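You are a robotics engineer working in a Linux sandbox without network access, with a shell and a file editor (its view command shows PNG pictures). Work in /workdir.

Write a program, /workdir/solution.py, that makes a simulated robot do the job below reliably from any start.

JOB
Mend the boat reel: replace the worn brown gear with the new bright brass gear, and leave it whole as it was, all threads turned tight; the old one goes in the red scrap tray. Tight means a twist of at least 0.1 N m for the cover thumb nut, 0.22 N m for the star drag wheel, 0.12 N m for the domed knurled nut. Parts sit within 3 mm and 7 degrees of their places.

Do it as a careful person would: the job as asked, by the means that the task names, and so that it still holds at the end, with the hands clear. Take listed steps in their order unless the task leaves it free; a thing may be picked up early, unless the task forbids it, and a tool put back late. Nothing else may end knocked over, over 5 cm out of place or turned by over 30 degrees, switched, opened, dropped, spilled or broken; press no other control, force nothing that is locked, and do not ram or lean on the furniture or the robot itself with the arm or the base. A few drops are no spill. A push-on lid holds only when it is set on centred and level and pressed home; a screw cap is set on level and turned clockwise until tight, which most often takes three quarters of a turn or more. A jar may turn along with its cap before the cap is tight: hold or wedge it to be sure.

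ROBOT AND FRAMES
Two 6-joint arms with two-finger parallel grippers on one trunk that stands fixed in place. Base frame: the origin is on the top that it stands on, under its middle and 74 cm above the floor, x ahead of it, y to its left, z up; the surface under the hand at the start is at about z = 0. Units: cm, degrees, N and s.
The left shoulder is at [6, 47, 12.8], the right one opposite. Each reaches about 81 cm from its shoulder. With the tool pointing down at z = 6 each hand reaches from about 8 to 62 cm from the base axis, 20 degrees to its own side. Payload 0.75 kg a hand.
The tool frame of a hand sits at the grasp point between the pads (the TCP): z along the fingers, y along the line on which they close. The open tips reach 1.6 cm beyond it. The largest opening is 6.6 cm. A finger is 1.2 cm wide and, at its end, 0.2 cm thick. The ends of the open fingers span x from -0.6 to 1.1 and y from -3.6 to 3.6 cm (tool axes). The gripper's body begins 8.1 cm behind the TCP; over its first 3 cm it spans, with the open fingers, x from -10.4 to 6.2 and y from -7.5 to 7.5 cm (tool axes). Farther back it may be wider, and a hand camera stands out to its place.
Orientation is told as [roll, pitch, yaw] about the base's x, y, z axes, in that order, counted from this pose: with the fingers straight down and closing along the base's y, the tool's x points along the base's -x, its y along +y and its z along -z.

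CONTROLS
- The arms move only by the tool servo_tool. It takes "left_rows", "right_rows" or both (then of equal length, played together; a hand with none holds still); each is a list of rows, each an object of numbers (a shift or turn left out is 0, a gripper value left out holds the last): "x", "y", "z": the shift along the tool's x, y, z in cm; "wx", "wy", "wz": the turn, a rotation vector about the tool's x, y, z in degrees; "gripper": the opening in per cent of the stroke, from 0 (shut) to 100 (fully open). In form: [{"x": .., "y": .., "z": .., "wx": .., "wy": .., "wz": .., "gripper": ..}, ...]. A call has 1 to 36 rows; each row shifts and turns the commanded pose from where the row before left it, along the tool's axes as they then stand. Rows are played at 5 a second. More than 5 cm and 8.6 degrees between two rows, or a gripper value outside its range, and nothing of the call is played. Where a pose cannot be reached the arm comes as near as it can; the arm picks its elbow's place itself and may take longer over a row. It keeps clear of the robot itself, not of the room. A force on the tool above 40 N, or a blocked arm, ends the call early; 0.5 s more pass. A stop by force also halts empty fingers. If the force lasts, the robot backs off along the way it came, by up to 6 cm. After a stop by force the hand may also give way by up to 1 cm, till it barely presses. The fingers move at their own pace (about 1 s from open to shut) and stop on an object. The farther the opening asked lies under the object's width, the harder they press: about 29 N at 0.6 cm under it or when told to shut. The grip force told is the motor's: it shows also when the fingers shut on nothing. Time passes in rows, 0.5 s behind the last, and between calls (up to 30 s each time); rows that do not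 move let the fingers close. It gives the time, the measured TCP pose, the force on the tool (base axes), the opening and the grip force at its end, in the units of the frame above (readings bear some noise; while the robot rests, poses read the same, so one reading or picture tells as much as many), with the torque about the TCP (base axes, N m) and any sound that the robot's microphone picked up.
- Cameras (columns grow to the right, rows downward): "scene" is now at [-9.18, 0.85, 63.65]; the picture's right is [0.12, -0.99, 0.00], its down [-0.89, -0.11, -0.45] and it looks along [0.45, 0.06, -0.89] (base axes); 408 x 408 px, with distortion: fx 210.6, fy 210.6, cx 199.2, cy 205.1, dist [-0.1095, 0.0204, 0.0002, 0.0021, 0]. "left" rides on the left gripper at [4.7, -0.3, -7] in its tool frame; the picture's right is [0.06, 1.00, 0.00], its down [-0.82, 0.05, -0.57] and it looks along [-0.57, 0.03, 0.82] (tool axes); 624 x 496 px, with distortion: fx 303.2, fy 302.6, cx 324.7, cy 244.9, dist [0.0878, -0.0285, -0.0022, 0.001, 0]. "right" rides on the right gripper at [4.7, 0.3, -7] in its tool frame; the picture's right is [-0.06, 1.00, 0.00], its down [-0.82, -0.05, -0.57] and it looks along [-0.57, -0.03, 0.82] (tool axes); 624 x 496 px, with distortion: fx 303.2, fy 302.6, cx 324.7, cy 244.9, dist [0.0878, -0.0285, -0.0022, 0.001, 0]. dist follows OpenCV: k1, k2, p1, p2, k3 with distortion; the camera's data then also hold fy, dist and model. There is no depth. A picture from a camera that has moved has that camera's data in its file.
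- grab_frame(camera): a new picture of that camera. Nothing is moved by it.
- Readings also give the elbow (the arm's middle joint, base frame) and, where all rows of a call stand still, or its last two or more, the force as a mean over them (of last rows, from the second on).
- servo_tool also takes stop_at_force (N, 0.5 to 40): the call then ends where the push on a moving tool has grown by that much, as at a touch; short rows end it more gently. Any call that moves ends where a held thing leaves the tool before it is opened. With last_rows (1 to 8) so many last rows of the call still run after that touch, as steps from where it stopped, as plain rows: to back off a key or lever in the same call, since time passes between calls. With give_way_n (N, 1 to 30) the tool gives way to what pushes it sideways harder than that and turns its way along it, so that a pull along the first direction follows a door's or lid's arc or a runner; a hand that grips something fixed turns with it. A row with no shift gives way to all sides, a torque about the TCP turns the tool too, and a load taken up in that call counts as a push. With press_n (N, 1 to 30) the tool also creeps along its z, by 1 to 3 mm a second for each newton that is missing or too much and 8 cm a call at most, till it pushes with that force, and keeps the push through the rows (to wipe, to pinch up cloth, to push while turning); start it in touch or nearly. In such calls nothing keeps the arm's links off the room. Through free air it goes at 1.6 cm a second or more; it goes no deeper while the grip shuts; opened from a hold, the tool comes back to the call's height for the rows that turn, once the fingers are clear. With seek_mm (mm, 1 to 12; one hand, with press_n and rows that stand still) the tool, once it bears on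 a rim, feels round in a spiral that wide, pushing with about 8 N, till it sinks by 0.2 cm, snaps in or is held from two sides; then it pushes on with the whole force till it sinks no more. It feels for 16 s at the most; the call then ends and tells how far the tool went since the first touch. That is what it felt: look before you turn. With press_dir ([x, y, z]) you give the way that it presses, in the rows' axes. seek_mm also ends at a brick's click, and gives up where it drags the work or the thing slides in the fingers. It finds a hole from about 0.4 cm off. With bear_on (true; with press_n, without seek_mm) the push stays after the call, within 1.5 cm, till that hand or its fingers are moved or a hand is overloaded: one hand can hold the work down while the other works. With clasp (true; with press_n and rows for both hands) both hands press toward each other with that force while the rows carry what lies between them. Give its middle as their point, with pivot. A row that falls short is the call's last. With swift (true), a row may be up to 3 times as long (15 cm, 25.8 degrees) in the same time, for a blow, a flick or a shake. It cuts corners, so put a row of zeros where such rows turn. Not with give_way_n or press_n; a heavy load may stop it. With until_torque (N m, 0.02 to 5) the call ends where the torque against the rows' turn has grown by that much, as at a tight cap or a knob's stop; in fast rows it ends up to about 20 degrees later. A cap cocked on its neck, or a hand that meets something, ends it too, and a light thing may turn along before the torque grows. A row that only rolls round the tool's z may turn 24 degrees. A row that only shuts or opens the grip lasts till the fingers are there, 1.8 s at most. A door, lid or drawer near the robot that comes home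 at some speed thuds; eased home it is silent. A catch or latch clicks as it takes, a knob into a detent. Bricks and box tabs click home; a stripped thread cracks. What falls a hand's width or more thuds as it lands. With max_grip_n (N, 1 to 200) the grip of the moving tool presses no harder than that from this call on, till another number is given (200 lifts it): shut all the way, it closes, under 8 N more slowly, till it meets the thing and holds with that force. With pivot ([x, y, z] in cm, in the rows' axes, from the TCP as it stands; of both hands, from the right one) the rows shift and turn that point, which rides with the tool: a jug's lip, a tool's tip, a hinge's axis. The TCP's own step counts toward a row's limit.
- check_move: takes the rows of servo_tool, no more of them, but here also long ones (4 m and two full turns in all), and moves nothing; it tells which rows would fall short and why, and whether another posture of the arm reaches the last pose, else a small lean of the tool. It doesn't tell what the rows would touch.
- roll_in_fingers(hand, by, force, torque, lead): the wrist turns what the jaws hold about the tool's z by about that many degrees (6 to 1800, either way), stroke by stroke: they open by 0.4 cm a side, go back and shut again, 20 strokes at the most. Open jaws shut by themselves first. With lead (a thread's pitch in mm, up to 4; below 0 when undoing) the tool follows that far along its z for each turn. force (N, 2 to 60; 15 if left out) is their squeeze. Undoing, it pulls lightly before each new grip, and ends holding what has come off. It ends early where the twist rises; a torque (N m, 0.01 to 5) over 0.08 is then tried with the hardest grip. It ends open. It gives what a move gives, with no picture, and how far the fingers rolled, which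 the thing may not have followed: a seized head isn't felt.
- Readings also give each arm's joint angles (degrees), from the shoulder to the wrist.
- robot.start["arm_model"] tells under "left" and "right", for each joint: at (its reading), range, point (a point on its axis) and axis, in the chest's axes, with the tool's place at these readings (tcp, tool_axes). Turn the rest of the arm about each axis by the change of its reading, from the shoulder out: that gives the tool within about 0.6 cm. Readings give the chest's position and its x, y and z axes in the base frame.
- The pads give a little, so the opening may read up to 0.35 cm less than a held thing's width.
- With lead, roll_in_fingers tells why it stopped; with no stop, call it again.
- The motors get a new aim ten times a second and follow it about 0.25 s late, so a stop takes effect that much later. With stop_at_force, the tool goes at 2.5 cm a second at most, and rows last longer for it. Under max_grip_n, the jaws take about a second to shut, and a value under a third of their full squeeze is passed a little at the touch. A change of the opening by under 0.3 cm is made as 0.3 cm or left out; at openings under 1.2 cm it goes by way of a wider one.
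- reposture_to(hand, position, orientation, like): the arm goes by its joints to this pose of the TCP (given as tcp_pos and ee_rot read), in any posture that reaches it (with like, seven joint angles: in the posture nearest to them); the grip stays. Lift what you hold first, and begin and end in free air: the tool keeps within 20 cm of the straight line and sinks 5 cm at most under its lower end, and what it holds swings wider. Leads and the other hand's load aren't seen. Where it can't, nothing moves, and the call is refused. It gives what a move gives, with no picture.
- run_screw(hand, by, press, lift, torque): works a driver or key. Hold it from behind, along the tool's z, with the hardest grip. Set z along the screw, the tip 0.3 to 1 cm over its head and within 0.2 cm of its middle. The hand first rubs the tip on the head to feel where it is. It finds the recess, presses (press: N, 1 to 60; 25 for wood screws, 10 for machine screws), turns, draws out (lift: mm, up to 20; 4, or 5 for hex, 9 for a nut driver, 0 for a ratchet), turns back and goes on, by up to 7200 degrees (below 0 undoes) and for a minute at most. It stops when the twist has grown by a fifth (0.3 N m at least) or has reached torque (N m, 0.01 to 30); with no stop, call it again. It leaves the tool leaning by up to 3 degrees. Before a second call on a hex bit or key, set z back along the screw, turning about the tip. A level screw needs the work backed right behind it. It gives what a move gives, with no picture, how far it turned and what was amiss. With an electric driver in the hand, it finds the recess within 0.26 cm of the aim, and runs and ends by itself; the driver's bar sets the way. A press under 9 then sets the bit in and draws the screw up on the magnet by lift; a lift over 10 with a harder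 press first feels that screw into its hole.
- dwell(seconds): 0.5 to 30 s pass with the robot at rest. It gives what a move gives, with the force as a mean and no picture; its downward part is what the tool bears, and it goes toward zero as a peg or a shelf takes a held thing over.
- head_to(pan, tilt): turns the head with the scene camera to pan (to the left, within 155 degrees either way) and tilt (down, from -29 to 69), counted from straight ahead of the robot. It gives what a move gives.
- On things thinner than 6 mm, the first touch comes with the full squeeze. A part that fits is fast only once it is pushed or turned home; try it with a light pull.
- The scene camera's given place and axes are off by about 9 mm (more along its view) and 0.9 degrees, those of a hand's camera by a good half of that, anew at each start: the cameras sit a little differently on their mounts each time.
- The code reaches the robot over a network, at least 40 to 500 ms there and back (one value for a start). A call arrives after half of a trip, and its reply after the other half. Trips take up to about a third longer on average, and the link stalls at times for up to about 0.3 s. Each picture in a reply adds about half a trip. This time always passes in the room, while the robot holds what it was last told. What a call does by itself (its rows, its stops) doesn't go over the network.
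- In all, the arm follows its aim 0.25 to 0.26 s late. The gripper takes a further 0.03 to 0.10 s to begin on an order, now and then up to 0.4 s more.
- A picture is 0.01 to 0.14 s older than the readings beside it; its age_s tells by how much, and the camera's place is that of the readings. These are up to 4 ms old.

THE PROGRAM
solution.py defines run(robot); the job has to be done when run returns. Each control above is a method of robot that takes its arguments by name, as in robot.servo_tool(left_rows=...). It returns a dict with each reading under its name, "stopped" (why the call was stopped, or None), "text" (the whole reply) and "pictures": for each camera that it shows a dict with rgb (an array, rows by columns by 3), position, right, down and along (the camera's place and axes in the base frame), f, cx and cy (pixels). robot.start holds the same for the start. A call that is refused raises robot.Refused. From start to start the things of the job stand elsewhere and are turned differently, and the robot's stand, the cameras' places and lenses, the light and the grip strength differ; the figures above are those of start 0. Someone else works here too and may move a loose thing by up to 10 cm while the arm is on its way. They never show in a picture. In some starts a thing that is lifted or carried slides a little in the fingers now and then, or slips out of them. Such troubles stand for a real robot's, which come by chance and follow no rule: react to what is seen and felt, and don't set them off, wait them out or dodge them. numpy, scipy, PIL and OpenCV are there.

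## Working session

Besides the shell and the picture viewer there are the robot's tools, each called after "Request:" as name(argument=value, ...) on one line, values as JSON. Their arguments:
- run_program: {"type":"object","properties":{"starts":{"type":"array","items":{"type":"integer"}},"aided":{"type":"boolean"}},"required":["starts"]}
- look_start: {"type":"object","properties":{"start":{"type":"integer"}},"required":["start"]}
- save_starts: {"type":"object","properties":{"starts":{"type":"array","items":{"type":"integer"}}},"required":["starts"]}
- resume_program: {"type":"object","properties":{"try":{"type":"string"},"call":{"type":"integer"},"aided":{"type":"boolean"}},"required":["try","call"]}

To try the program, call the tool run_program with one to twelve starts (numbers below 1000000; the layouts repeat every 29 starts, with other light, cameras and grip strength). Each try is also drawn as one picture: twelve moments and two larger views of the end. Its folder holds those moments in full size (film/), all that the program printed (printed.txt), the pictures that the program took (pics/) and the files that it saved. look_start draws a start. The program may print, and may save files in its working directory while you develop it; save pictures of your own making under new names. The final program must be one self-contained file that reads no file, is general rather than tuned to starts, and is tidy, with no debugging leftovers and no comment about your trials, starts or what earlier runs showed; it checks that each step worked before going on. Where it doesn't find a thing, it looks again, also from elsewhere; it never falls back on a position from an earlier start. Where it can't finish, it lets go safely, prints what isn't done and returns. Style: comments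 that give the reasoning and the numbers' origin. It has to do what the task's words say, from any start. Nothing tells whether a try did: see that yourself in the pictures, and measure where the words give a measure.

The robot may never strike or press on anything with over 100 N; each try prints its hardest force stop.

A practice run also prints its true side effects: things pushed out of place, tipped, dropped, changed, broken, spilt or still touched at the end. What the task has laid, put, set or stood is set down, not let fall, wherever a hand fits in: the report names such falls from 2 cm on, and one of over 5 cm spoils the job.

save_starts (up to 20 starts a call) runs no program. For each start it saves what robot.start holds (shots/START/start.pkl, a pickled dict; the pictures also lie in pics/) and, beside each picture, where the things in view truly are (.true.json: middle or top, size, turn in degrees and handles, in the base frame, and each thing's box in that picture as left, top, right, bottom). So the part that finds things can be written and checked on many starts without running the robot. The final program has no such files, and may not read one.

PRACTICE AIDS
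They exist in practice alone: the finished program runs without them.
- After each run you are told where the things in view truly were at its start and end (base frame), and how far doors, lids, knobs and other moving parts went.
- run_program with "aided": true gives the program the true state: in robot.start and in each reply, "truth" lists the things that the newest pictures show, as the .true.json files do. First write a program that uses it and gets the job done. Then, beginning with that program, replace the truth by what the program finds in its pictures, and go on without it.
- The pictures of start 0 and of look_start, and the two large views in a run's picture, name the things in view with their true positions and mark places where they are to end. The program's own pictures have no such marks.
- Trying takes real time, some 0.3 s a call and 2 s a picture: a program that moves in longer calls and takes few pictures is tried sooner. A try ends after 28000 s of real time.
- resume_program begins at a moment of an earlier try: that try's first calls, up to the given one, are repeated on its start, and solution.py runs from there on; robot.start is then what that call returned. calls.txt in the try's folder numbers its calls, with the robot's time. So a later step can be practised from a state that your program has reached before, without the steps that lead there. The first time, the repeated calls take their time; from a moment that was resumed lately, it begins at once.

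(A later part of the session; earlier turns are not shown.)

```bash
cd /workdir && sed -n 1,330p src/g_job.py
```

```text
# ----------------------------------------------------------------------------
# The job
# ----------------------------------------------------------------------------

SWEEP = 160.0       # a stroke takes the wrist from this angle to its opposite
PITCH_LIMIT = 45    # pitched farther, the hand's bracket would meet the bench
# Rail, camera, bracket and wrist, as the other hand's camera shows them. Each is drawn out
# backward, so that it also covers the hand's way in.
HAND_SOLIDS = [Solid("black", back, front, box(*sides), edges="") for back, front, sides in (
    (-17, -7, (-2.8, 2.5, -7.5, 7.5)), (-16, -7, (0, 6.2, -1.2, 1.2)), (-21, -10, (-10.8, 0, -2.8, 2.8)), (-31, -10, (-4, 4, -4, 4)))]


def crowding(hand_pose, opening, things):
    """How much the parts of the hand lack of 2 cm of room; things are balls: x, y, z, radius."""
    at = apply(inv(hand_pose), things[:, :3])
    return sum(max(2 - (solid.gaps(at) - things[:, 3]).min(), 0) ** 3 for solid in finger_solids(opening) + HAND_SOLIDS)


def strain(wrist):
    return (wrist / SWEEP) ** 2 + 15 * (abs(wrist) > SWEEP)


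def pitched(grip, degrees):
    """Swung about the line through the pads, which hold a part 1.2 cm beyond the TCP."""
    return backed(grip @ pose((0, 0, 1.2), rot([0, np.radians(degrees), 0])), 1.2)


def clear_of(ground, grip):
    """Raised until the corners of the fingertips are off the ground."""
    return raised(grip, max(0, ground - apply(grip, [(-0.6, 0, 1.6), (1.0, 0, 1.5)])[:, 2].min()))


class Job:
    def __init__(self, robot):
        self.robot = robot
        self.hands = [Hand(robot, "left"), Hand(robot, "right")]
        self.hand = None
        self.parts = reel_parts()
        *self.stack, self.worn, self.new = self.parts
        self.new.is_at("lost", None)
        self.reel = self.overview = self.tray = None
        self.scene_error = pose()
        self.leads_taken, self.failed_grips = [], []

    # ---- getting one's bearings

    def reel_solids(self, without=None):
        return FRAME + [solid for part in self.parts if part.where == "reel" and part is not without
                        for solid in placed(part.solids, part.pose)]

    def stand_aside(self, hand):
        """Out of the other arm's way and the scene camera's view, and above the leaflets."""
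        goal = hand_down((28, 40 * hand.sign, 32))
        if spacing(hand.pose[:3, 3], goal[:3, 3]) > 3:
            hand.travel(goal)

    def survey(self, pan=0, tilt=65):
        for hand in self.hands:
            self.stand_aside(hand)
        self.robot.head_to(pan=pan, tilt=tilt)
        view = View(self.robot.grab_frame(camera="scene")["pictures"]["scene"])
        view.place = self.scene_error @ view.place
        self.overview = Overview(view)
        return self.overview

    def surveys(self):
        for pan, tilt in ((0, 65), (20, 55), (-20, 55)):
            yield self.survey(pan, tilt)

    def find_reel(self):
        for overview in self.surveys():
            self.reel = overview.reel(self.reel_solids())
            if self.reel is not None:
                break
        else:
            raise Trouble("the reel is not to be seen")
        self.hands.sort(key=lambda hand: spacing(hand.shoulder, self.reel[:3, 3]) - 2.5 * hand.sign)
        self.use(self.hands[0])
        self.scene_error = self.hand.reel @ inv(self.reel)
        self.reel = self.hand.reel
        overview.view.place = self.scene_error @ overview.view.place
        self.overview = Overview(overview.view)

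    def use(self, hand):
        for other in self.hands:
            if other is not hand:
                self.stand_aside(other)
        self.hand = hand
        if hand.reel is None:
            self.calibrate(hand)

    def calibrate(self, hand):
        """The readings are degrees off, so each arm first studies its fingers and the reel."""
        reel = self.reel
        inward = unit((hand.shoulder - reel[:3, 3]) * [1, 1, 0])

        def go(back, height, wrist):
            hand.move(hand.down_at(reel[:3, 3] + back * inward + [0, 0, height], wrist * hand.sign))

        for wrist in (0, -90, 90):
            go(22, 24, wrist)
            quality = hand.calibrate_camera()
            log('cam', hand.side, quality, d6(hand.mount))  #D
            if quality > 0.7:
                break
        for back, height, wrist in ((16, 20.5, 0), (7, 23, 50), (0, 21, -60), (12, 20, -25), (0, 21, -15), (3, 21, 100)):
            go(back, height, wrist)
            view = hand.look()
            m, solids = inv(view.place) @ reel, self.reel_solids()
            fit = Fit(view, slide(view, m, solids, view.screens, 60)[0], solids, view.screens, m, np.array([2, 2, 2, 4, 4, 4]))
            if fit.quality > 0.55:
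                hand.sightings.append((hand.joints, fit.m, fit.firmness))
                reel = hand.calibrate_joints(reel)
            log('calib', view.name, round(fit.quality, 2), d6(inv(m @ pose([0,0,14])) @ fit.m @ pose([0,0,14])), np.degrees(hand.offsets), d6(reel)[[0,1,5]])  #D
            if len(hand.sightings) == 5:
                break
        if len(hand.sightings) < 3:
            raise Trouble(f"the {hand.side} camera does not make out the reel")
        if hand is not self.hands[0]:       # the second arm takes over the first one's frame
            hand.frame, reel = self.reel @ inv(reel), self.reel
        hand.reel = reel

    # ---- close looks

    def look(self):
        """A picture from the hand at work; it also tells how a held part lies in the fingers."""
        hand = self.hand
        view = hand.look()
        for part in self.parts:
            if part.where == "hand":
                if not hand.holds(part):
                    raise Trouble(f"the {part.name} has slipped")
                m, doubt = inv(hand.mount) @ part.pose, np.array([0.25, 0.25, 0.2, 3, 3, 3])
                fit = Fit(view, m, part.solids, view.screens, m, doubt)
                if fit.quality < 0.65:
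                    starts = [slide(view, pose((0, 0, depth)) @ m, part.solids, view.screens, 30)[0] for depth in (0, 0.3, 0.6)]
                    fit = max([fit] + [Fit(view, start, part.solids, view.screens, start, 2 * doubt) for start in starts],
                              key=lambda f: f.quality + 0.08 * (f is fit))
                log('inhand', view.name, part.name, round(fit.quality, 2), d6(inv(m) @ fit.m))  #D
                if fit.quality > 0.3:
                    part.pose = hand.mount @ fit.m
                view.screens += placed(part.solids, fit.m)
        return view

    def see_reel(self):
        """Renew the reel's pose: what is left of the arm's errors changes with its posture."""
        view, solids = self.look(), self.reel_solids()
        m = inv(view.place) @ self.hand.reel
        fit = Fit(view, slide(view, m, solids, view.screens, 8)[0], solids, view.screens, m, np.array([0.2, 0.2, 0.2, 0.5, 0.5, 0.5]))
        log('reel', view.name, round(fit.quality, 2), d6(inv(m @ pose([0,0,14])) @ fit.m @ pose([0,0,14])))  #D
        if fit.quality > 0.55:
            self.hand.reel = view.place @ fit.m
        return view

    def see_on_pin(self, part, view):
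        """Is the part on its pin? If so, its pose there is renewed."""
        reel = inv(view.place) @ self.hand.reel
        screens = view.screens + placed(self.reel_solids(part), reel)
        turns = np.arange(-part.period / 2, part.period / 2, 6) if 0 < part.period < 360 else [0]
        guesses = [reel @ part.seat @ upright((0, 0, z), yaw) for z in (0, 0.4, 0.8, 1.4) for yaw in turns]
        guesses.sort(key=lambda m: -slide(view, m, part.solids, screens, 2)[1])
        fits = [Fit(view, m, part.solids, screens, m, np.array([0.04, 0.04, 0.4, 3, 3, 10])) for m in guesses[:4]]
        fit = max(fits, key=lambda f: f.quality)
        log('onpin', view.name, part.name, round(fit.quality, 2), d6(inv(reel @ part.seat) @ fit.m), truth(self, part))  #D
        if fit.quality > 0.5:
            part.is_at("reel", inv(reel) @ fit.m)
        return fit.quality > 0.5

    def see_on_bench(self, part, radius):
        """Is the part within that many cm of where it is thought to be? If so, its pose is renewed."""
        view, ledges = self.look(), placed(self.reel_solids(), self.hand.reel)
        view.screens += placed(ledges, inv(view.place))
        fit = locate(view, part, radius, ledges)
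        found = view.place @ fit.m
        log('onbench', view.name, part.name, round(fit.evidence, 2), apply(found, part.middle), 'lean', round(lean_of(found)), truth(self, part))  #D
        unmoved = spacing(found[:3, 3], part.pose[:3, 3]) < 0.6 and not part.tumbled    # then a faint outline will do
        if fit.evidence < (0.2 if unmoved else 0.4):
            return False
        part.pose = found
        return True

    def search(self, part):
        """Look for a lost part: on its pin, round where it was last, then all over the bench."""
        allowed = (~self.overview.foreign | (spacing(CELLS, self.reel[:3, 3]) < 15)) & (self.room_from_parts() > 0.6)
        allowed &= (spacing(CELLS, 0) > 6) & np.any([spacing(CELLS, hand.shoulder) < REACH + 2 for hand in self.hands], 0)
        tiles = CELLS[::6, ::6].reshape(-1, 3) + [0, 0, 0.4]
        for solid in placed(self.reel_solids(), self.reel):
            tops = np.c_[tiles[:, :2], np.full(len(tiles), solid.corners[:, 2].max())]
            tiles = np.where((solid.gaps(tops) < 0.05)[:, None], np.maximum(tiles, tops), tiles)

        def views():
            if part.pose is not None:
                last = part.pose[:3, 3]
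                for wrist in (0, 120, -120):
                    self.hand.grip(STROKE)
                    self.hand.travel(self.hand.down_at([*last[:2] * max(1, 15 / spacing(last, 0)), TRAVEL], wrist))
                    view = self.look()
                    if spacing(last, self.reel[:3, 3]) < 8 and self.see_on_pin(part, view):
                        return
                    yield view
            for overview in self.surveys():
                yield overview.view
            for hand in self.hands:
                self.use(hand)
                for x in (4, 18, 32):
                    hand.travel(hand_down((x, 20 * hand.sign, 26)))
                    yield self.look()

        def promise(lead):      # the near ones are likelier, those that came to nothing less so
            middle = apply(lead[1], part.middle)
            away = 0 if part.pose is None else max(spacing(middle, part.pose[:3, 3]) - 10, 0)
            return lead[0] - 0.005 * away - 0.12 * sum(spacing(middle, taken) < 2 for taken in self.leads_taken)

        leads = []
        for view in views():
            view.screens += placed(self.reel_solids(), inv(view.place) @ self.reel)
            leads = sorted(leads + sightings_of(part, view, tiles, allowed), key=promise)[-1:]
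            log('search', part.name, getattr(view, 'name', 'scene'), [(round(float(s), 2), m[:3, 3], round(lean_of(m))) for s, m in leads], truth(self, part))  #D
            if leads and promise(leads[0]) > 0.62:
                break
        if part.where == "lost" and leads:
            part.is_at("bench", leads[0][1])
            self.leads_taken.append(apply(part.pose, part.middle))
        if part.where == "lost":
            raise Trouble(f"the {part.name} is nowhere to be seen")

    # ---- choosing places and grips

    def room_from_parts(self):
        points = [point for p in self.parts if p.where == "bench" for point in apply(p.pose, p.points[::6])]
        return np.min([spacing(CELLS, point) for point in points + [0]], 0)

    def free_spot(self, part, hands):
        """Bare bench that these hands reach, with room for the part, the fingers and the hand."""
        room = cv2.distanceTransform(self.overview.bare.astype(np.uint8), cv2.DIST_L2, 5) * CELL
        room = np.minimum(room, self.room_from_parts() - 0.7)
        # The hand's body sweeps 10.4 cm round its axis, 9.7 cm above the fingertips; the leaflet
        # stands behind the reel, and the bench ends behind the post. A pitched hand needs more room.
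        shaft, wanted = self.reel[:3, 3], 1.3 if abs(part.skew) < 25 else 6
        tall = np.vstack([apply(self.reel, solid.corners[::4]) for solid in self.reel_solids()])
        margins = [room - max(part.radius, 2.6), spacing(CELLS, 0) - 13, shaft[0] + 7 - CELLS[..., 0], np.full(room.shape, wanted)]
        margins += [CELLS[..., 0] + 3] + [spacing(CELLS, point) - 10.4 for point in tall[tall[:, 2] > 9.7]]
        for hand in hands:
            margins += [spacing(CELLS, hand.shoulder) - 17, (56.5 - spacing(CELLS, hand.shoulder)) * wanted / 1.3]
        merit = np.min(margins, 0) - 0.01 * spacing(CELLS, shaft) - 0.05 * room
        log('spot', part.name, CELLS.reshape(-1, 3)[merit.argmax()], np.min(margins, 0).ravel()[merit.argmax()])  #D
        return CELLS.reshape(-1, 3)[merit.argmax()]

    def obstacles(self, part, place):
        """What stands round a part at that place, as balls: the head's post, the arms' feet, the
        reel, the other parts, and whatever else covers the bench (a board, the tray, a leaflet)."""
        balls = [(0, 0, z, 3) for z in range(0, 45, 3)] + [(*point, 0.5, 0.5) for point in circle(4.8)]
        balls += [(*hand.shoulder[:2], z, 9) for hand in self.hands for z in (0, 6, 12)]
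        points = [apply(self.reel, np.vstack([solid.corners, solid.samples[:, :3]])[::3]) for solid in self.reel_solids()]
        points += [apply(p.pose, p.points[::5]) for p in self.parts if p.where == "bench" and p is not part]
        away, covered = spacing(CELLS, place), ~self.overview.bare
        foreign = self.overview.foreign & (spacing(CELLS, self.reel[:3, 3]) > 15) & (away < 28)
        leaflets = foreign & (CELLS[..., 0] > self.reel[0, 3] + 18)
        points += [CELLS[covered & (away > part.radius + 1) & (away < 6)] + [0, 0, 0.5],
                   CELLS[covered & (away > 7) & (away < 18)][::7] + [0, 0, 1.5]]
        points = np.vstack(points + [CELLS[foreign][::11] + [0, 0, 6], CELLS[leaflets][::11] + [0, 0, 14]])
        return np.vstack([balls, np.c_[points, np.full(len(points), 0.3)]])

    def easiest(self, options, part, things):
        """Of (cost, hand poses): the first pose of the least crowded option that the arm can take.
        A cost of 70 means that some part of the hand would be 2 cm deep in something."""
        def total(cost, goals):
            wrists = [abs(self.hand.wrist_at(goal)) + 180 - lean_of(goal) for goal in goals]
            cost += sum(map(strain, wrists)) + abs(self.hand.wrist_at(goals[0]) - self.hand.wrist) / 150
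            return cost + sum(crowding(goal, part.opening, things) for goal in goals)

        for cost, goals in sorted(((total(*option), option[1]) for option in options), key=lambda option: option[0]):
            if cost < 70 and all(map(self.hand.can_take, goals)):
                log('easiest', round(cost, 1), round(180 - lean_of(goals[0])), round(self.hand.wrist_at(goals[0])))  #D
                return goals[0]
        raise Trouble(f"there is no room for the hand at the {part.name}")

    def best_grip(self, part):
        """Along the part's axis if that can be; else pitched, so as to stand it up in few goes."""
        hand, lying, middle = self.hand, part.pose, apply(part.pose, part.middle)
        if abs(wrap(lean_of(lying), 90)) < 7:
            lying = pose(middle) @ settled(lying) @ pose(-part.middle)
        ground, options = apply(lying, part.points)[:, 2].min(), []
        for grip in KNOB_GRIPS if part.solids is HANDLE and lean_of(lying) > 45 else part.grips:
            at_reel = part.keyed * strain(hand.wrist_at(hand.reel @ part.seat @ grip))
            for swing in range(-180, 180, 15):
                goal, skew = clear_of(ground, pitched(lying @ grip, swing)), wrap(swing, part.flip)
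                lean, goes = 180 - lean_of(goal), (skew != 0) + np.ceil((abs(skew) - PITCH_LIMIT) / 90)
                if lean < PITCH_LIMIT + 1 and abs(goal[2, 1]) < (0.5 if skew == 0 else 0.25):
                    failures = sum(np.linalg.norm(rotvec(inv(failed) @ goal)) < 0.4 for failed in self.failed_grips)
                    options.append((at_reel + 8 * goes + lean / 60 + 8 * failures, [goal]))
        return self.easiest(options, part, self.obstacles(part, middle))

    def best_release(self, part, spot):
        """Where the hand sets its part down as near to upright as it can. If that is on its
        side, there has to be room for the grip that then stands it up."""
        hand, options = self.hand, []
        left_over = 90 * np.sign(part.skew) * np.ceil((abs(part.skew) - PITCH_LIMIT - 10) / 90)
        for wrist in range(-120, 121, 15):
            level = hand.down_at(spot + [0, 0, 2], wrist)
            lying = resting(part, spot, settled(pitched(level, part.skew - left_over) @ part.pose))
            later = [pitched(level, -PITCH_LIMIT * np.sign(left_over))] if left_over else []
            options.append((0, [clear_of(spot[2], lying @ inv(part.pose))] + later))
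        return self.easiest(options, part, self.obstacles(part, spot))

    def grip_on_reel(self, part, wrist=0.0):
        """The grip on a part that sits on its pin, with the wrist as near to that angle as it can be."""
        hand = self.hand
        level = hand.reel @ upright([*part.seat[:2, 3], part.pose[2, 3]], yaw_of(part.pose))
        if not part.period:
            return hand.down_at((level @ part.grips[0])[:3, 3], wrist)
        return min((level @ grip for grip in part.grips),
                   key=lambda goal: abs(hand.wrist_at(goal) - wrist) + 360 * (abs(hand.wrist_at(goal)) > WRIST_RANGE))

    def hands_for(self, place, height):
        """Those that reach the place, or else the nearer one."""
        return ([hand for hand in self.hands if hand.reaches(hand.down_at([*place[:2], height], 0))]
                or [min(self.hands, key=lambda hand: spacing(hand.shoulder, place))])

    # ---- at the bench

    def confirm(self, part, radius):
        if not self.see_on_bench(part, radius):
            part.is_at("lost", part.pose)
            raise Trouble(f"the {part.name} is not where it was")

    def look_down_on(self, part):
        """From as low as there is room for the level hand, and with a hand's width in view."""
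        hand, middle = self.hand, apply(part.pose, part.middle)
```

```bash
cd /workdir && sed -n 331,640p src/g_job.py
```

```text
        options = [(height / 2 + abs(wrist) / 60, [hand.within_reach(hand.down_at(middle + [0, 0, height], wrist))])
                   for height in (8, 12, 16, 20) for wrist in range(-120, 121, 30)]
        hand.grip(STROKE)
        hand.travel(self.easiest(options, part, self.obstacles(part, middle)))
        self.confirm(part, 3)

    def pick_up(self, part):
        hand = self.hand
        self.look_down_on(part)
        goal = self.best_grip(part)
        for _ in range(3):
            if abs(hand.wrist_at(goal) - hand.wrist_at(hand.pose)) > 30 or lean_of(inv(hand.pose) @ goal) > 30:
                hand.travel(backed(goal, 3.6))
            else:
                hand.move(backed(goal, 3.6))
            self.confirm(part, 1.5)
            goal, before = self.best_grip(part), goal
            if np.abs(to_six(inv(before) @ goal)).max() < 0.4:
                break
        self.failed_grips.append(goal)
        hand.grip(part.opening)
        hand.move(backed(goal, 3), backed(goal, 1.8))
        hand.reach_down(part, goal, 0.12, 0.2)
        hand.close_on(part)
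        part.is_at("hand", pose((0, -apply(inv(hand.pose), goal[:3, 3])[1], 0)) @ inv(hand.pose) @ part.pose)   # the jaws centre it
        self.leads_taken, self.failed_grips = [], []
        log('picked', part.name, hand.width, d6(inv(goal) @ hand.pose), 'skew', round(part.skew))  #D
        hand.move(raised(hand.pose, 1.5), step=0.5)

    def fetch(self, part, hands):
        """Get the part into one of these hands, held along its axis. If need be the other hand
        brings it nearer, and it is set down and taken anew until it stands upright."""
        for _ in range(6):
            if part.where == "bench":
                able = self.hands_for(part.pose[:3, 3], 7)
                self.use(next((hand for hand in able if hand in hands), able[0]))
                self.pick_up(part)
            askew = abs(part.skew) > 10
            if self.hand in hands and not askew:
                return
            self.lay_aside(part, [self.hand] if self.hand in hands or abs(part.skew) > 25 else self.hands)
        raise Trouble(f"the {part.name} does not stay upright")

    def lay_down(self, part, spot, ground):
        """Set the held part down, if a last look shows nothing but that ground at the spot."""
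        hand = self.hand
        goal = self.best_release(part, spot)
        lying = goal @ part.pose
        hand.travel(hand_down(goal[:3, 3] + [0, 0, 9], yaw_of(goal)), roll=12)
        if self.look().share(ground, CELLS[spacing(CELLS, spot) < min(part.radius + 1.5, 4)] + [0, 0, spot[2]]) < 0.85:
            return False
        goal = clear_of(spot[2], lying @ inv(part.pose))
        hand.move(backed(goal, 4), backed(goal, 1.8), step=1.5)
        if hand.holds(part) and hand.creep(backed(goal, 0.5), 0.45):
            hand.creep(backed(goal, -0.05), 0.2, play=1, force=10)
        if not hand.holds(part):
            raise Trouble(f"the {part.name} has slipped")
        released = hand.pose @ part.pose
        if hand.pose[2, 3] > goal[2, 3] + 0.9:
            return False
        hand.relax()
        part.tumbled = abs(part.skew) > 25
        part.is_at("bench", resting(part, [*apply(released, part.middle)[:2], spot[2]], settled(released)))
        hand.grip(part.opening)
        hand.move(backed(hand.pose, 1.5), backed(hand.pose, 4), step=1)
        log('laid', part.name, d6(released))  #D
        self.see_on_bench(part, 1.5)
        return True

    def lay_aside(self, part, hands):
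        if not self.lay_down(part, self.free_spot(part, hands), "bench"):
            self.survey()
            raise Trouble(f"something lies where the {part.name} was to go")

    # ---- at the reel

    def reach_round(self, part, wrist=0.0):
        """Take hold of a part on the reel, after a look at it. If the picture does not show it
        (a white part in glare), the fingers have the last word."""
        hand = self.hand
        hand.grip(STROKE if part.period else part.opening)
        hand.travel(raised(self.grip_on_reel(part, wrist), 3.5))
        seen = self.see_on_pin(part, self.see_reel())
        goal = self.grip_on_reel(part, hand.wrist_at(hand.pose))
        hand.grip(part.opening)
        hand.move(raised(goal, 2))
        hand.reach_down(part, goal)
        try:
            hand.close_on(part)
        except Trouble:
            if not seen:
                part.is_at("lost", hand.reel @ part.seat)
            raise

    def regrip(self, part, wrist):
        """Let go, swing the wrist back and take hold again. The star's tips have to be met within
        a few degrees, so it is looked at each time."""
        hand = self.hand
        hand.grip(part.opening)
        hand.spin(hand.wrist_at(self.grip_on_reel(part, wrist)) - hand.wrist_at(hand.pose), part.crank)
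        if part.period:
            self.see_on_pin(part, self.look())
        hand.settle(self.grip_on_reel(part, hand.wrist_at(hand.pose)), 0.08, 0.15)
        hand.close_on(part)

    def turn(self, part, degrees, step, **options):
        """Turn the part on its thread; tells whether the twist ended it."""
        hand = self.hand
        before = hand.wrist
        stopped = hand.spin(degrees, part.crank, step, **options)
        turned = hand.wrist - before
        part.undone += turned
        part.pose = part.pose @ upright(yaw=turned)
        part.pose[2, 3] = part.seat[2, 3] + np.clip(PITCH * part.undone / 360, 0, part.thread)
        log('turn', part.name, round(turned), round(part.undone), options, 'Tz', hand.read('wrist_torque')[2], 'w', hand.width, (inv(hand.reel @ part.seat) @ hand.pose)[:3, 3], peek(self, part))  #D
        return bool(stopped and "torque" in stopped)

    def stroke(self, part, sense, **options):
        """One full swing of the wrist. The nearest grip on the star may lie half a period farther out."""
        self.regrip(part, -sense * (SWEEP - part.period / 2))
        return self.turn(part, sense * SWEEP - self.hand.wrist, 23, **options)

    def unscrew(self, part):
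        """Near the thread's end every stroke is followed by a pull, for a loose nut must not be let go."""
        hand = self.hand
        self.turn(part, 30, 6)
        for _ in range(14):
            if part.undone > part.turns - 100 and self.lift(part, part.pose[2, 3] + 0.7):
                return
            self.stroke(part, 1)
        raise Trouble(f"the {part.name} does not come off its thread")

    def lift(self, part, height, force=16.0):
        """Draw the gripped part up its pin; False if it stays behind."""
        hand = self.hand
        on_reel = part.pose if part.where == "reel" else inv(hand.reel) @ hand.pose @ part.pose
        held = inv(hand.pose) @ hand.reel @ on_reel
        goal = hand_down(hand.pose[:3, 3] + [0, 0, height - on_reel[2, 3]], yaw_of(hand.pose))
        lifted = hand.creep(goal, 0.5, 0.1, force) and hand.holds(part)
        log('lift', part.name, lifted, hand.width, hand.read('wrist_force'))  #D
        if lifted:
            part.is_at("hand", held)
            part.undone = part.turns
        return lifted

    def take_off(self, part):
        self.reach_round(part, -SWEEP / 2 if part.thread else 0)
        if part.thread:
            self.unscrew(part)
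        if not self.lift(part, (STUD_TOP if part.seat[0, 3] else SHAFT_TOP) + 0.5, force=25):
            raise Trouble(f"the {part.name} does not come off")

    def put_on(self, part):
        """Lower the held part onto its pin, as far as its seat or the start of its thread."""
        hand = self.hand
        wrist = SWEEP - 20 if part.thread and not part.period else 0
        yaw = min([0] if part.keyed else np.arange(0, 360, part.period or 5),
                  key=lambda yaw: abs(hand.wrist_at(hand.reel @ part.seat @ upright(yaw=yaw) @ inv(part.pose)) - wrist))
        rest = part.seat[2, 3] + part.thread

        def over(height, shift=(0, 0)):
            return hand.reel @ upright([*(part.seat[:2, 3] + shift), height], yaw) @ inv(part.pose)

        def reached():
            return inv(hand.reel) @ hand.pose @ part.pose

        hand.travel(over(SHAFT_TOP + 1.2), roll=12)
        self.see_reel()
        for shift in ((0, 0), (0, 0), (0.12, 0), (-0.12, 0), (0, 0.12), (0, -0.12)):
            if abs(reached()[2, 3] - part.pin_top - 1) > 0.6:
                hand.creep(over(part.pin_top + 0.8), 0.6)
                self.see_reel()
            hand.creep(over(part.pin_top + 0.35, shift))
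            hand.settle(over(part.pin_top + 0.25, shift), 0.05, 0.2)
            log('over', part.name, reached()[:3, 3] - part.seat[:3, 3])  #D
            entered = part.pin_top - 0.6
            if hand.creep(over(max(entered, rest - 0.1), shift), 0.2) and entered > rest:
                hand.creep(over(rest - 0.05), 0.35, play=0.08)
            log('lowered', part.name, d6(inv(part.seat) @ reached()), hand.read('wrist_force'), peek(self, part))  #D
            if not hand.holds(part):
                raise Trouble(f"the {part.name} has slipped")
            if reached()[2, 3] < rest + (0.2 if part.thread and not part.period else 0.5):
                hand.relax()
                part.is_at("reel", upright([*part.seat[:2, 3], rest], yaw_of(reached())))
                return
        raise Trouble(f"the {part.name} does not go onto its pin")

    def start_thread(self, part):
        """A nut sits on the very tip of its pin, so it is turned, under a light push, before it
        is let go. A pull tells whether the thread has caught."""
        hand = self.hand
        hand.nudge(raised(hand.pose, -0.2))
        self.turn(part, -2 * SWEEP + 20, 15, until_torque=0.08)
        if self.lift(part, part.pose[2, 3] + 0.7):
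            raise Trouble(f"the thread of the {part.name} has not caught")

    def screw_on(self, part):
        """Run it down in long strokes until it meets its seat, then tighten it slowly.

        The twist is reckoned from the motors and may be 0.05 N m off, so 1.8 times what is asked
        is aimed at; it has to be felt twice, from a slack start. A weak grip slips before that,
        and has then given all it can: it must still be felt to give a quarter over."""
        hand = self.hand
        for _ in range(12):
            if self.stroke(part, -1, until_torque=0.08) and part.undone < 90:
                break
        self.regrip(part, 60)
        felt = 0
        for share in (1.8, 1.8, 1.5, 1.5, 1.25, 1.25):
            felt += self.turn(part, -36, 2, until_torque=share * part.tight)
            if felt == 2:
                part.undone = 0.0
                return
            hand.grip(hand.width + 0.7)
            hand.close_on(part)
        raise Trouble(f"the {part.name} does not come tight")

    def withdraw(self, part):
        hand = self.hand
        hand.grip(part.opening)
        hand.move(raised(hand.pose, 1.5), raised(self.grip_on_reel(part, hand.wrist), 3.5), step=0.7)

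    # ---- the steps; each goes on from wherever its part now is

    def remove(self, part):
        if part.where == "reel":
            self.use(self.hands[0])
            self.take_off(part)
        self.fetch(part, self.hands[:1])
        self.lay_aside(part, self.hands[:1])

    def scrap(self, part):
        if self.tray is None:
            self.tray = next((tray for tray in map(Overview.tray, self.surveys()) if tray is not None), None)
            log('tray', self.tray)  #D
        if self.tray is None:
            raise Trouble("the scrap tray is not to be seen")
        hands = self.hands_for(self.tray, 7)
        if part.where == "reel":
            self.use(next((hand for hand in self.hands_for(self.reel[:3, 3], TRAVEL) if hand in hands), self.hands[0]))
            self.take_off(part)
        self.fetch(part, hands)
        if not self.lay_down(part, self.tray, "red"):
            self.tray = None
            raise Trouble("the scrap tray is not where it was")

    def mount(self, part):
        if part.where == "reel" and part.thread:
            self.reach_round(part)
        else:
            if part.where == "reel":
                self.take_off(part)
            self.fetch(part, self.hands_for(self.reel[:3, 3], TRAVEL) if part is self.new else self.hands[:1])
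            self.put_on(part)
            if part.thread and not part.period:
                self.start_thread(part)
        if part.thread:
            self.screw_on(part)
        self.withdraw(part)
        if self.see_on_pin(part, self.see_reel()) and (part.pose[2, 3] > part.seat[2, 3] + 0.45 or lean_of(part.pose) > 6):
            raise Trouble(f"the {part.name} is not down on its seat")

    def inspect(self, part):
        """Somebody may have moved the worn gear in the meantime."""
        if part.where == "bench":
            self.use(self.hands_for(part.pose[:3, 3], 7)[0])
            self.look_down_on(part)
        if part.where != "bench" or spacing(apply(part.pose, part.middle), self.tray) > 4.5:
            self.scrap(part)

    def recover(self, part):
        """After a mishap: see whether the part is still held, and get the hand clear."""
        hand = self.hand
        if part.where == "hand" and not hand.holds(part):
            part.is_at("lost", hand.pose @ part.pose)
        part.tumbled |= part.where == "lost"
        if part.where == "bench" and self.leads_taken:
            part.is_at("lost", part.pose)
        if part.where != "hand" and hand.width > 0.5:
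            hand.grip(max(hand.width, part.opening))
        hand.move(backed(hand.pose, 1.5), backed(hand.pose, 3), *hand.way_up(backed(hand.pose, 3)), step=1)

    def do(self, step, part, tries=10):
        for left in range(tries)[::-1]:
            try:
                if part.where == "lost":
                    self.search(part)
                return step(part)
            except (Trouble, self.robot.Refused) as trouble:
                log('TROUBLE', trouble)  #D
                self.recover(part)
                if not left:
                    raise

    def plan(self):
        return ([(self.remove, part) for part in self.stack] + [(self.scrap, self.worn), (self.mount, self.new)]
                + [(self.mount, part) for part in self.stack[::-1]] + [(self.inspect, self.worn)])

    def leave(self):
        """Set down whatever is still held, and get both hands clear."""
        for part in self.parts * 3:
            if part.where == "hand" and self.hand.holds(part):
                with suppress(Trouble, self.robot.Refused):
                    self.lay_aside(part, [self.hand])
        for hand in self.hands * 2:
            with suppress(Trouble, self.robot.Refused):
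                self.stand_aside(hand)
```

```bash
cd /workdir && grep -n "search\|TROUBLE" runs/043_start28/log.txt | cut -c1-230 | head -70; cat dev/hooks.py dev/main.py; cat dev/t_search.py
```

```text
2:[861] search domed nut p0861 [(0.92, array([ 7.54, 14.8 ,  1.9 ]), 180)] TRUE [8.0, 14.8, 0.8] y3 t180
9:[876] TROUBLE the fingers do not get down round the domed nut
10:[881] search domed nut p0881 [(0.91, array([ 7.5 , 14.82,  1.9 ]), 180)] TRUE [8.0, 14.8, 0.8] y3 t180
17:[899] TROUBLE the fingers do not get down round the domed nut
18:[904] search domed nut p0904 [(0.91, array([ 7.56, 14.84,  1.9 ]), 180)] TRUE [8.0, 14.8, 0.8] y3 t180
33:[947] search spacer sleeve p0947 [(0.83, array([15.29, -2.51,  1.3 ]), 90)] TRUE [13.8, 22.4, 0.9] y149 t90
36:[951] TROUBLE there is no room for the hand at the spacer sleeve
38:[956] search spacer sleeve p0956 [(0.61, array([15.22,  0.89,  1.3 ]), 90)] TRUE 
40:[959] search spacer sleeve p0959 [(0.7, array([15.13,  3.34,  1.3 ]), 90)] TRUE 
43:[963] TROUBLE there is no room for the hand at the spacer sleeve
45:[968] search spacer sleeve p0968 [(0.64, array([24.86,  6.37,  2.05]), 90)] TRUE 
50:[975] TROUBLE the spacer sleeve is not where it was
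51:[980] search spacer sleeve p0980 [(0.46, array([29.07,  9.08,  2.05]), 90)] TRUE 
52:[983] search spacer sleeve p0983 [(0.67, array([13.89, 23.2 ,  1.3 ]), 90)] TRUE [13.8, 22.4, 0.9] y149 t90
68:[1025] TROUBLE the spacer sleeve is not where it was
69:[1030] search spacer sleeve p1030 [(0.77, array([-2.69, 26.69,  1.3 ]), 90)] TRUE [-1.2, 26.7, 0.9] y100 t90
94:[1100] search near thumb nut p1100 [(0.68, array([ 0.32, 14.11,  1.41]), 90)] TRUE [17.3, 26.4, 1.0] y29 t90 [-2.2, 21.2, 0.7] y97 t0
101:[1122] TROUBLE the fingers did not get hold of the near thumb nut
102:[1126] search near thumb nut p1126 [(0.66, array([ 0.75, 18.72,  1.41]), 90)] TRUE [17.3, 26.4, 1.0] y29 t90 [-2.2, 21.2, 0.7] y97 t0
109:[1137] TROUBLE the near thumb nut is not where it was
110:[1142] search near thumb nut p1142 [(0.66, array([-2.55, 21.27,  0.41]), 0)] TRUE [17.3, 26.4, 1.0] y29 t90 [-2.2, 21.2, 0.7] y97 t0
124:[1183] search far thumb nut p1183 [(0.52, array([17.28, 25.61,  1.41]), 90)] TRUE [17.3, 26.4, 1.0] y29 t90 [12.2, -8.0, 0.7] y126 t0
125:[1186] search far thumb nut p1186 [(0.52, array([17.28, 25.61,  1.41]), 90)] TRUE [17.3, 26.4, 1.0] y29 t90 [12.2, -8.0, 0.7] y126 t0
126:[1189] search far thumb nut p1189 [(0.61, array([17.38, 25.57,  1.41]), 90)] TRUE [17.3, 26.4, 1.0] y29 t90 [12.2, -8.0, 0.7] y126 t0
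127:[1192] search far thumb nut scene [(0.73, array([ 9.05, 29.16,  1.41]), 90)] TRUE [17.3, 26.4, 1.0] y29 t90 [12.2, -8.0, 0.7] y126 t0
130:[1196] TROUBLE the far thumb nut is not where it was
131:[1201] search far thumb nut p1201 [(0.55, array([0.3 , 9.28, 0.41]), 0)] TRUE [17.3, 26.4, 1.0] y29 t90 [12.2, -8.0, 0.7] y126 t0
132:[1204] search far thumb nut p1204 [(0.6, array([17.  , 25.44,  1.41]), 90)] TRUE [17.3, 26.4, 1.0] y29 t90 [12.2, -8.0, 0.7] y126 t0
133:[1207] search far thumb nut p1207 [(0.6, array([17.  , 25.44,  1.41]), 90)] TRUE [17.3, 26.4, 1.0] y29 t90 [12.2, -8.0, 0.7] y126 t0
134:[1210] search far thumb nut scene [(0.78, array([24.94, -5.18,  1.41]), 90)] TRUE [17.3, 26.4, 1.0] y29 t90 [12.2, -8.0, 0.7] y126 t0
137:[1214] TROUBLE the far thumb nut is not where it was
139:[1219] search far thumb nut p1219 [(0.4, array([15.33, -3.66,  1.41]), 90)] TRUE [17.3, 26.4, 1.0] y29 t90 [12.2, -8.0, 0.7] y126 t0
141:[1222] search far thumb nut p1222 [(0.41, array([21.85, -1.67,  9.41]), 90)] TRUE [17.3, 26.4, 1.0] y29 t90 [12.2, -8.0, 0.7] y126 t0
143:[1225] search far thumb nut p1225 [(0.55, array([-0.91, 11.24,  0.41]), 0)] TRUE [17.3, 26.4, 1.0] y29 t90 [12.2, -8.0, 0.7] y126 t0
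144:[1228] search far thumb nut scene [(0.75, array([20.68, -2.27,  9.41]), 90)] TRUE [17.3, 26.4, 1.0] y29 t90 [12.2, -8.0, 0.7] y126 t0
145:[1229] TROUBLE there is no room for the hand at the far thumb nut
147:[1234] search far thumb nut p1234 [(0.48, array([16.39, -1.42,  9.41]), 90)] TRUE [17.3, 26.4, 1.0] y29 t90 [12.2, -8.0, 0.7] y126 t0
149:[1237] search far thumb nut p1237 [(0.57, array([14.9 ,  4.8 ,  1.41]), 90)] TRUE [17.3, 26.4, 1.0] y29 t90 [12.2, -8.0, 0.7] y126 t0
151:[1240] search far thumb nut p1240 [(0.57, array([14.9 ,  4.8 ,  1.41]), 90)] TRUE [17.3, 26.4, 1.0] y29 t90 [12.2, -8.0, 0.7] y126 t0
152:[1243] search far thumb nut scene [(0.69, array([19.61,  7.82,  9.41]), 90)] TRUE [17.3, 26.4, 1.0] y29 t90 [12.2, -8.0, 0.7] y126 t0
155:[1247] TROUBLE the far thumb nut is not where it was
156:[1252] search far thumb nut p1252 [(0.51, array([14.95, -3.03,  1.41]), 90)] TRUE [17.3, 26.4, 1.0] y29 t90 [12.2, -8.0, 0.7] y126 t0
157:[1255] search far thumb nut p1255 [(0.51, array([14.95, -3.03,  1.41]), 90)] TRUE [17.3, 26.4, 1.0] y29 t90 [12.2, -8.0, 0.7] y126 t0
158:[1258] search far thumb nut p1258 [(0.51, array([14.95, -3.03,  1.41]), 90)] TRUE [17.3, 26.4, 1.0] y29 t90 [12.2, -8.0, 0.7] y126 t0
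159:[1261] search far thumb nut scene [(0.65, array([23.35,  9.32,  1.41]), 90)] TRUE [17.3, 26.4, 1.0] y29 t90 [12.2, -8.0, 0.7] y126 t0
162:[1265] TROUBLE the far thumb nut is not where it was
178:[1305] search cover p1305 [(0.89, array([ 8.54, 27.96,  0.4 ]), 0)] TRUE [8.5, 29.1, 1.5] y-64 t0
192:[1344] search worn gear p1344 [(0.8, array([17.93, 18.02,  1.84]), 180)] TRUE [18.4, 18.1, 1.2] y-123 t180
201:[1361] TROUBLE the fingers do not get down round the worn gear
202:[1366] search worn gear p1366 [(0.83, array([17.99, 17.95,  1.84]), 180)] TRUE [18.5, 18.0, 1.2] y-123 t180
import pickle, time
np.set_printoptions(precision=2,suppress=True,linewidth=200)
LOG=None; NPIC=[0]; NCALL=[0]
def log(*a):
    global LOG
    if LOG is None: LOG=open('log.txt','w')
    print(f'[{NCALL[0]}]',*a,file=LOG); LOG.flush()
def d6(M): return np.r_[M[:3,3],np.degrees(rotvec(M))]
def err6(a,G): return np.r_[a.pose[:3,3]-G[:3,3],np.degrees(rotvec(a.pose@inv(G)))]
def extra(r): return ' | '.join(l for l in r['text'].split('\n') if not l.startswith(('left_','right_','time','chest','head','left joints','right joints','taken','stops so far')))
class Spy:
    def __init__(s,r): s.r=r; s.start=r.start; s.Refused=r.Refused; s.truth=r.start.get('truth'); s.pic=None
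    def __getattr__(s,n):
        def f(**k):
            r=getattr(s.r,n)(**k); NCALL[0]+=1
            if n=='grab_frame': s.truth=r.get('truth'); s.pic=r['pictures'][k['camera']]
            e=extra(r)[:90] if n=='check_move' and 'short' in r['text'] else '' if n=='check_move' else extra(r)
            if e: log('   >>',n,{a:b for a,b in k.items() if 'rows' not in a},e)
            return r
        return f
_look=Hand.look
def look(s):
    v=_look(s); p=s.robot.pic; v.name=f'p{NCALL[0]:04d}'; v.raw=p['rgb']
    d={k:x for k,x in p.items() if k!='rgb'}; d.update(truth=s.robot.truth,side=s.side,joints=s.joints,offsets=s.offsets,mount=s.mount,place=v.place,width=s.width,tool=s.pose,reel=getattr(s,'reel',None))
    pickle.dump(d,open(v.name+'.pkl','wb')); cv2.imwrite(v.name+'.png',p['rgb'][:,:,::-1])
    return v
Hand.look=look
def tr(a,*names): return [(t['name'][:9],t['centre'],t['yaw'],t['tilt']) for t in a.robot.truth or [] if 'centre' in t and any(n in t['name'] for n in names)]
def sh(a,tag):
    m=inv(a.reel)@a.pose if getattr(a,'reel',None) is not None else a.pose
    log(tag,'t',a.reply['time'],m[:3,3],'tilt',np.degrees(m[:2,2]),'yaw %.1f'%yaw_of(m),'F',a.read('wrist_force'),'Tz',a.read('wrist_torque')[2],'w',a.width,a.read('gripper_force'))
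REC=[]
_play=Arm.play
def play(s,path,opening=None,**k):
    q0=s.joints.copy(); a0=s.aim.copy(); r=_play(s,path,opening,**k)
    m,J=s.forward(s.joints,True); J=J.copy(); J[:3]/=100
    w=np.r_[s.read('wrist_force'),s.read('wrist_torque')]
    REC.append(dict(n=NCALL[0],side=s.side,t=s.reply['time'],q0=q0,a0=a0,path=np.array(path),q=s.joints.copy(),w=w,tau=J.T@w,J=J,m=m,stopped=r,k=k,opening=opening,width=s.width,tag=TAG[0]))
    return r
TAG=['']
Arm.play=play
def dump(): pickle.dump(REC,open('rec.pkl','wb'))
import base64,zlib
def save_state(name,**objs):
    keep={}
    for k,o in objs.items(): keep[k]={a:b for a,b in o.__dict__.items() if a not in('robot','reply')} if hasattr(o,'__dict__') else o
    keep['n']=NCALL[0]; pickle.dump(keep,open(f'state_{name}.pkl','wb')); log('CHECKPOINT',name); dump()
def load_hand(robot,d):
    h=object.__new__(Hand); h.__dict__.update(d); h.robot=robot; h.reply=robot.start
    h.limits=Hand(robot.first,h.side).limits if 0 else np.radians(np.array([[-175,175],[-104,70],[2,178],[-175,175],[9,126],[-175,175]])+[6,-6])
    if 'senses' not in d:
        h.frame=pose(); h.senses=k=np.array([1,1,1,1,1,h.sign]); h.axes=h.axes*k[:,None]
        for n in('zero','joints','aim','pushed','offsets'): setattr(h,n,getattr(h,n)*k)
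    return h
KEYS={'domed nut':'domed','handle':'twin','star drag wheel':'star','spacer sleeve':'sleeve','far thumb nut':'thumb','near thumb nut':'thumb','cover':'case','worn gear':'worn','new gear':'bright'}
def truth(job,part): return 'TRUE '+' '.join(f"{t['centre']} y{t['yaw']:.0f} t{t['tilt']}" for t in job.robot.truth or [] if 'centre' in t and KEYS[part.name] in t['name'])
PEEK=[False]
def peek(job,part):
    if not PEEK[0]: return ''
    return job.hand.look().name+' '+truth(job,part)
def TWISTS(part): return [1.5*part.tight]*2
def save_job(job,k):
    H=[{a:b for a,b in h.__dict__.items() if a not in('robot','reply')} for h in job.hands]
    o=job.overview
    pickle.dump(dict(H=H,hand=job.hands.index(job.hand),parts=[(p.where,p.pose) for p in job.parts],undone=[p.undone for p in job.parts],reel=job.reel,tray=job.tray,err=job.scene_error,bare=o.bare,foreign=o.foreign,k=k,n=NCALL[0]),open(f'state_{k}.pkl','wb')); log('CHECKPOINT',k,'t',job.hand.reply['time']); dump()
def load_job(robot,S):
    job=Job(robot); job.hands=[load_hand(robot,h) for h in S['H']]; job.hand=job.hands[S['hand']]; NCALL[0]=S['n']
    for p,x,u in zip(job.parts,S['parts'],S.get('undone',[0]*9)): p.is_at(*x); p.undone=u
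    job.reel,job.tray,job.scene_error=S['reel'],S['tray'],S['err']; job.overview=object.__new__(Overview); job.overview.bare,job.overview.foreign=S['bare'],S['foreign']; return job
LAST=99
def run(robot):
    robot=Spy(robot)
    if 'STATE_BYTES' in globals(): S=pickle.loads(STATE_BYTES); job=load_job(robot,S); k0=S['k']
    else: job=Job(robot); job.find_reel(); k0=0
    try:
        for k,(step,part) in list(enumerate(job.plan()))[k0:LAST]:
            save_job(job,k); log('STEP',step.__name__,part.name); job.do(step,part)
        save_job(job,k+1); job.leave(); log('DONE'); print('DONE')
    except Exception as t: import traceback; log(traceback.format_exc()); log('GAVE UP',t); print('GAVE UP',t)
    finally: dump()
exec(open('/workdir/dev/lib.py').read())
import re,time
KEYS={'domed nut':'domed','handle':'twin','star drag wheel':'star','spacer sleeve':'sleeve','far thumb nut':'thumb','near thumb nut':'thumb','cover':'case','worn gear':'worn','new gear':'bright'}
P={p.name:p for p in reel_parts()}
for run in sys.argv[1:]:
  for d in glob.glob(f'runs/{run}'):
    seen=0
    for l in open(d+'/log.txt'):
        m=re.match(r'\[\d+\] search (.*) (p\d+) ',l)
        if not m: continue
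        seen+=1
        if seen>14 or 'cover' in m[1]: continue
        part=P[m[1]]; part.tumbled=True; v=load(d+'/'+m[2]); reel=v.d['reel']
        tiles=CELLS[::6,::6].reshape(-1,3)+[0,0,.4]
        for solid in placed(FRAME,reel):
            tops=np.c_[tiles[:,:2],np.full(len(tiles),solid.corners[:,2].max())]
            tiles=np.where((solid.gaps(tops)<0.05)[:,None],np.maximum(tiles,tops),tiles)
        v.screens=v.screens+placed(FRAME,inv(v.place)@reel); t=time.time()
        F=sightings_of(part,v,tiles,(spacing(CELLS,0)>7)&(spacing(CELLS,(15,0,0))<33)); T=np.array([t['centre'] for t in v.d['truth'] if 'centre' in t and KEYS[part.name] in t['name']]+[[99,99,0]])
        out=[]
        for s,g in F:
            c=apply(g,part.middle)
            if all(spacing(c,o[1])>2 for o in out): out.append((s,c,lean_of(g)))
        print(d[5:],m[2],part.name[:8],f'{time.time()-t:.1f}s',len(T)-1,' | '.join(f"{s:.2f} {c[0]:.0f},{c[1]:.0f} L{l:.0f} {'OK' if spacing(T,c).min()<2.2 else 'x'}" for s,c,l in out[:3]))
```

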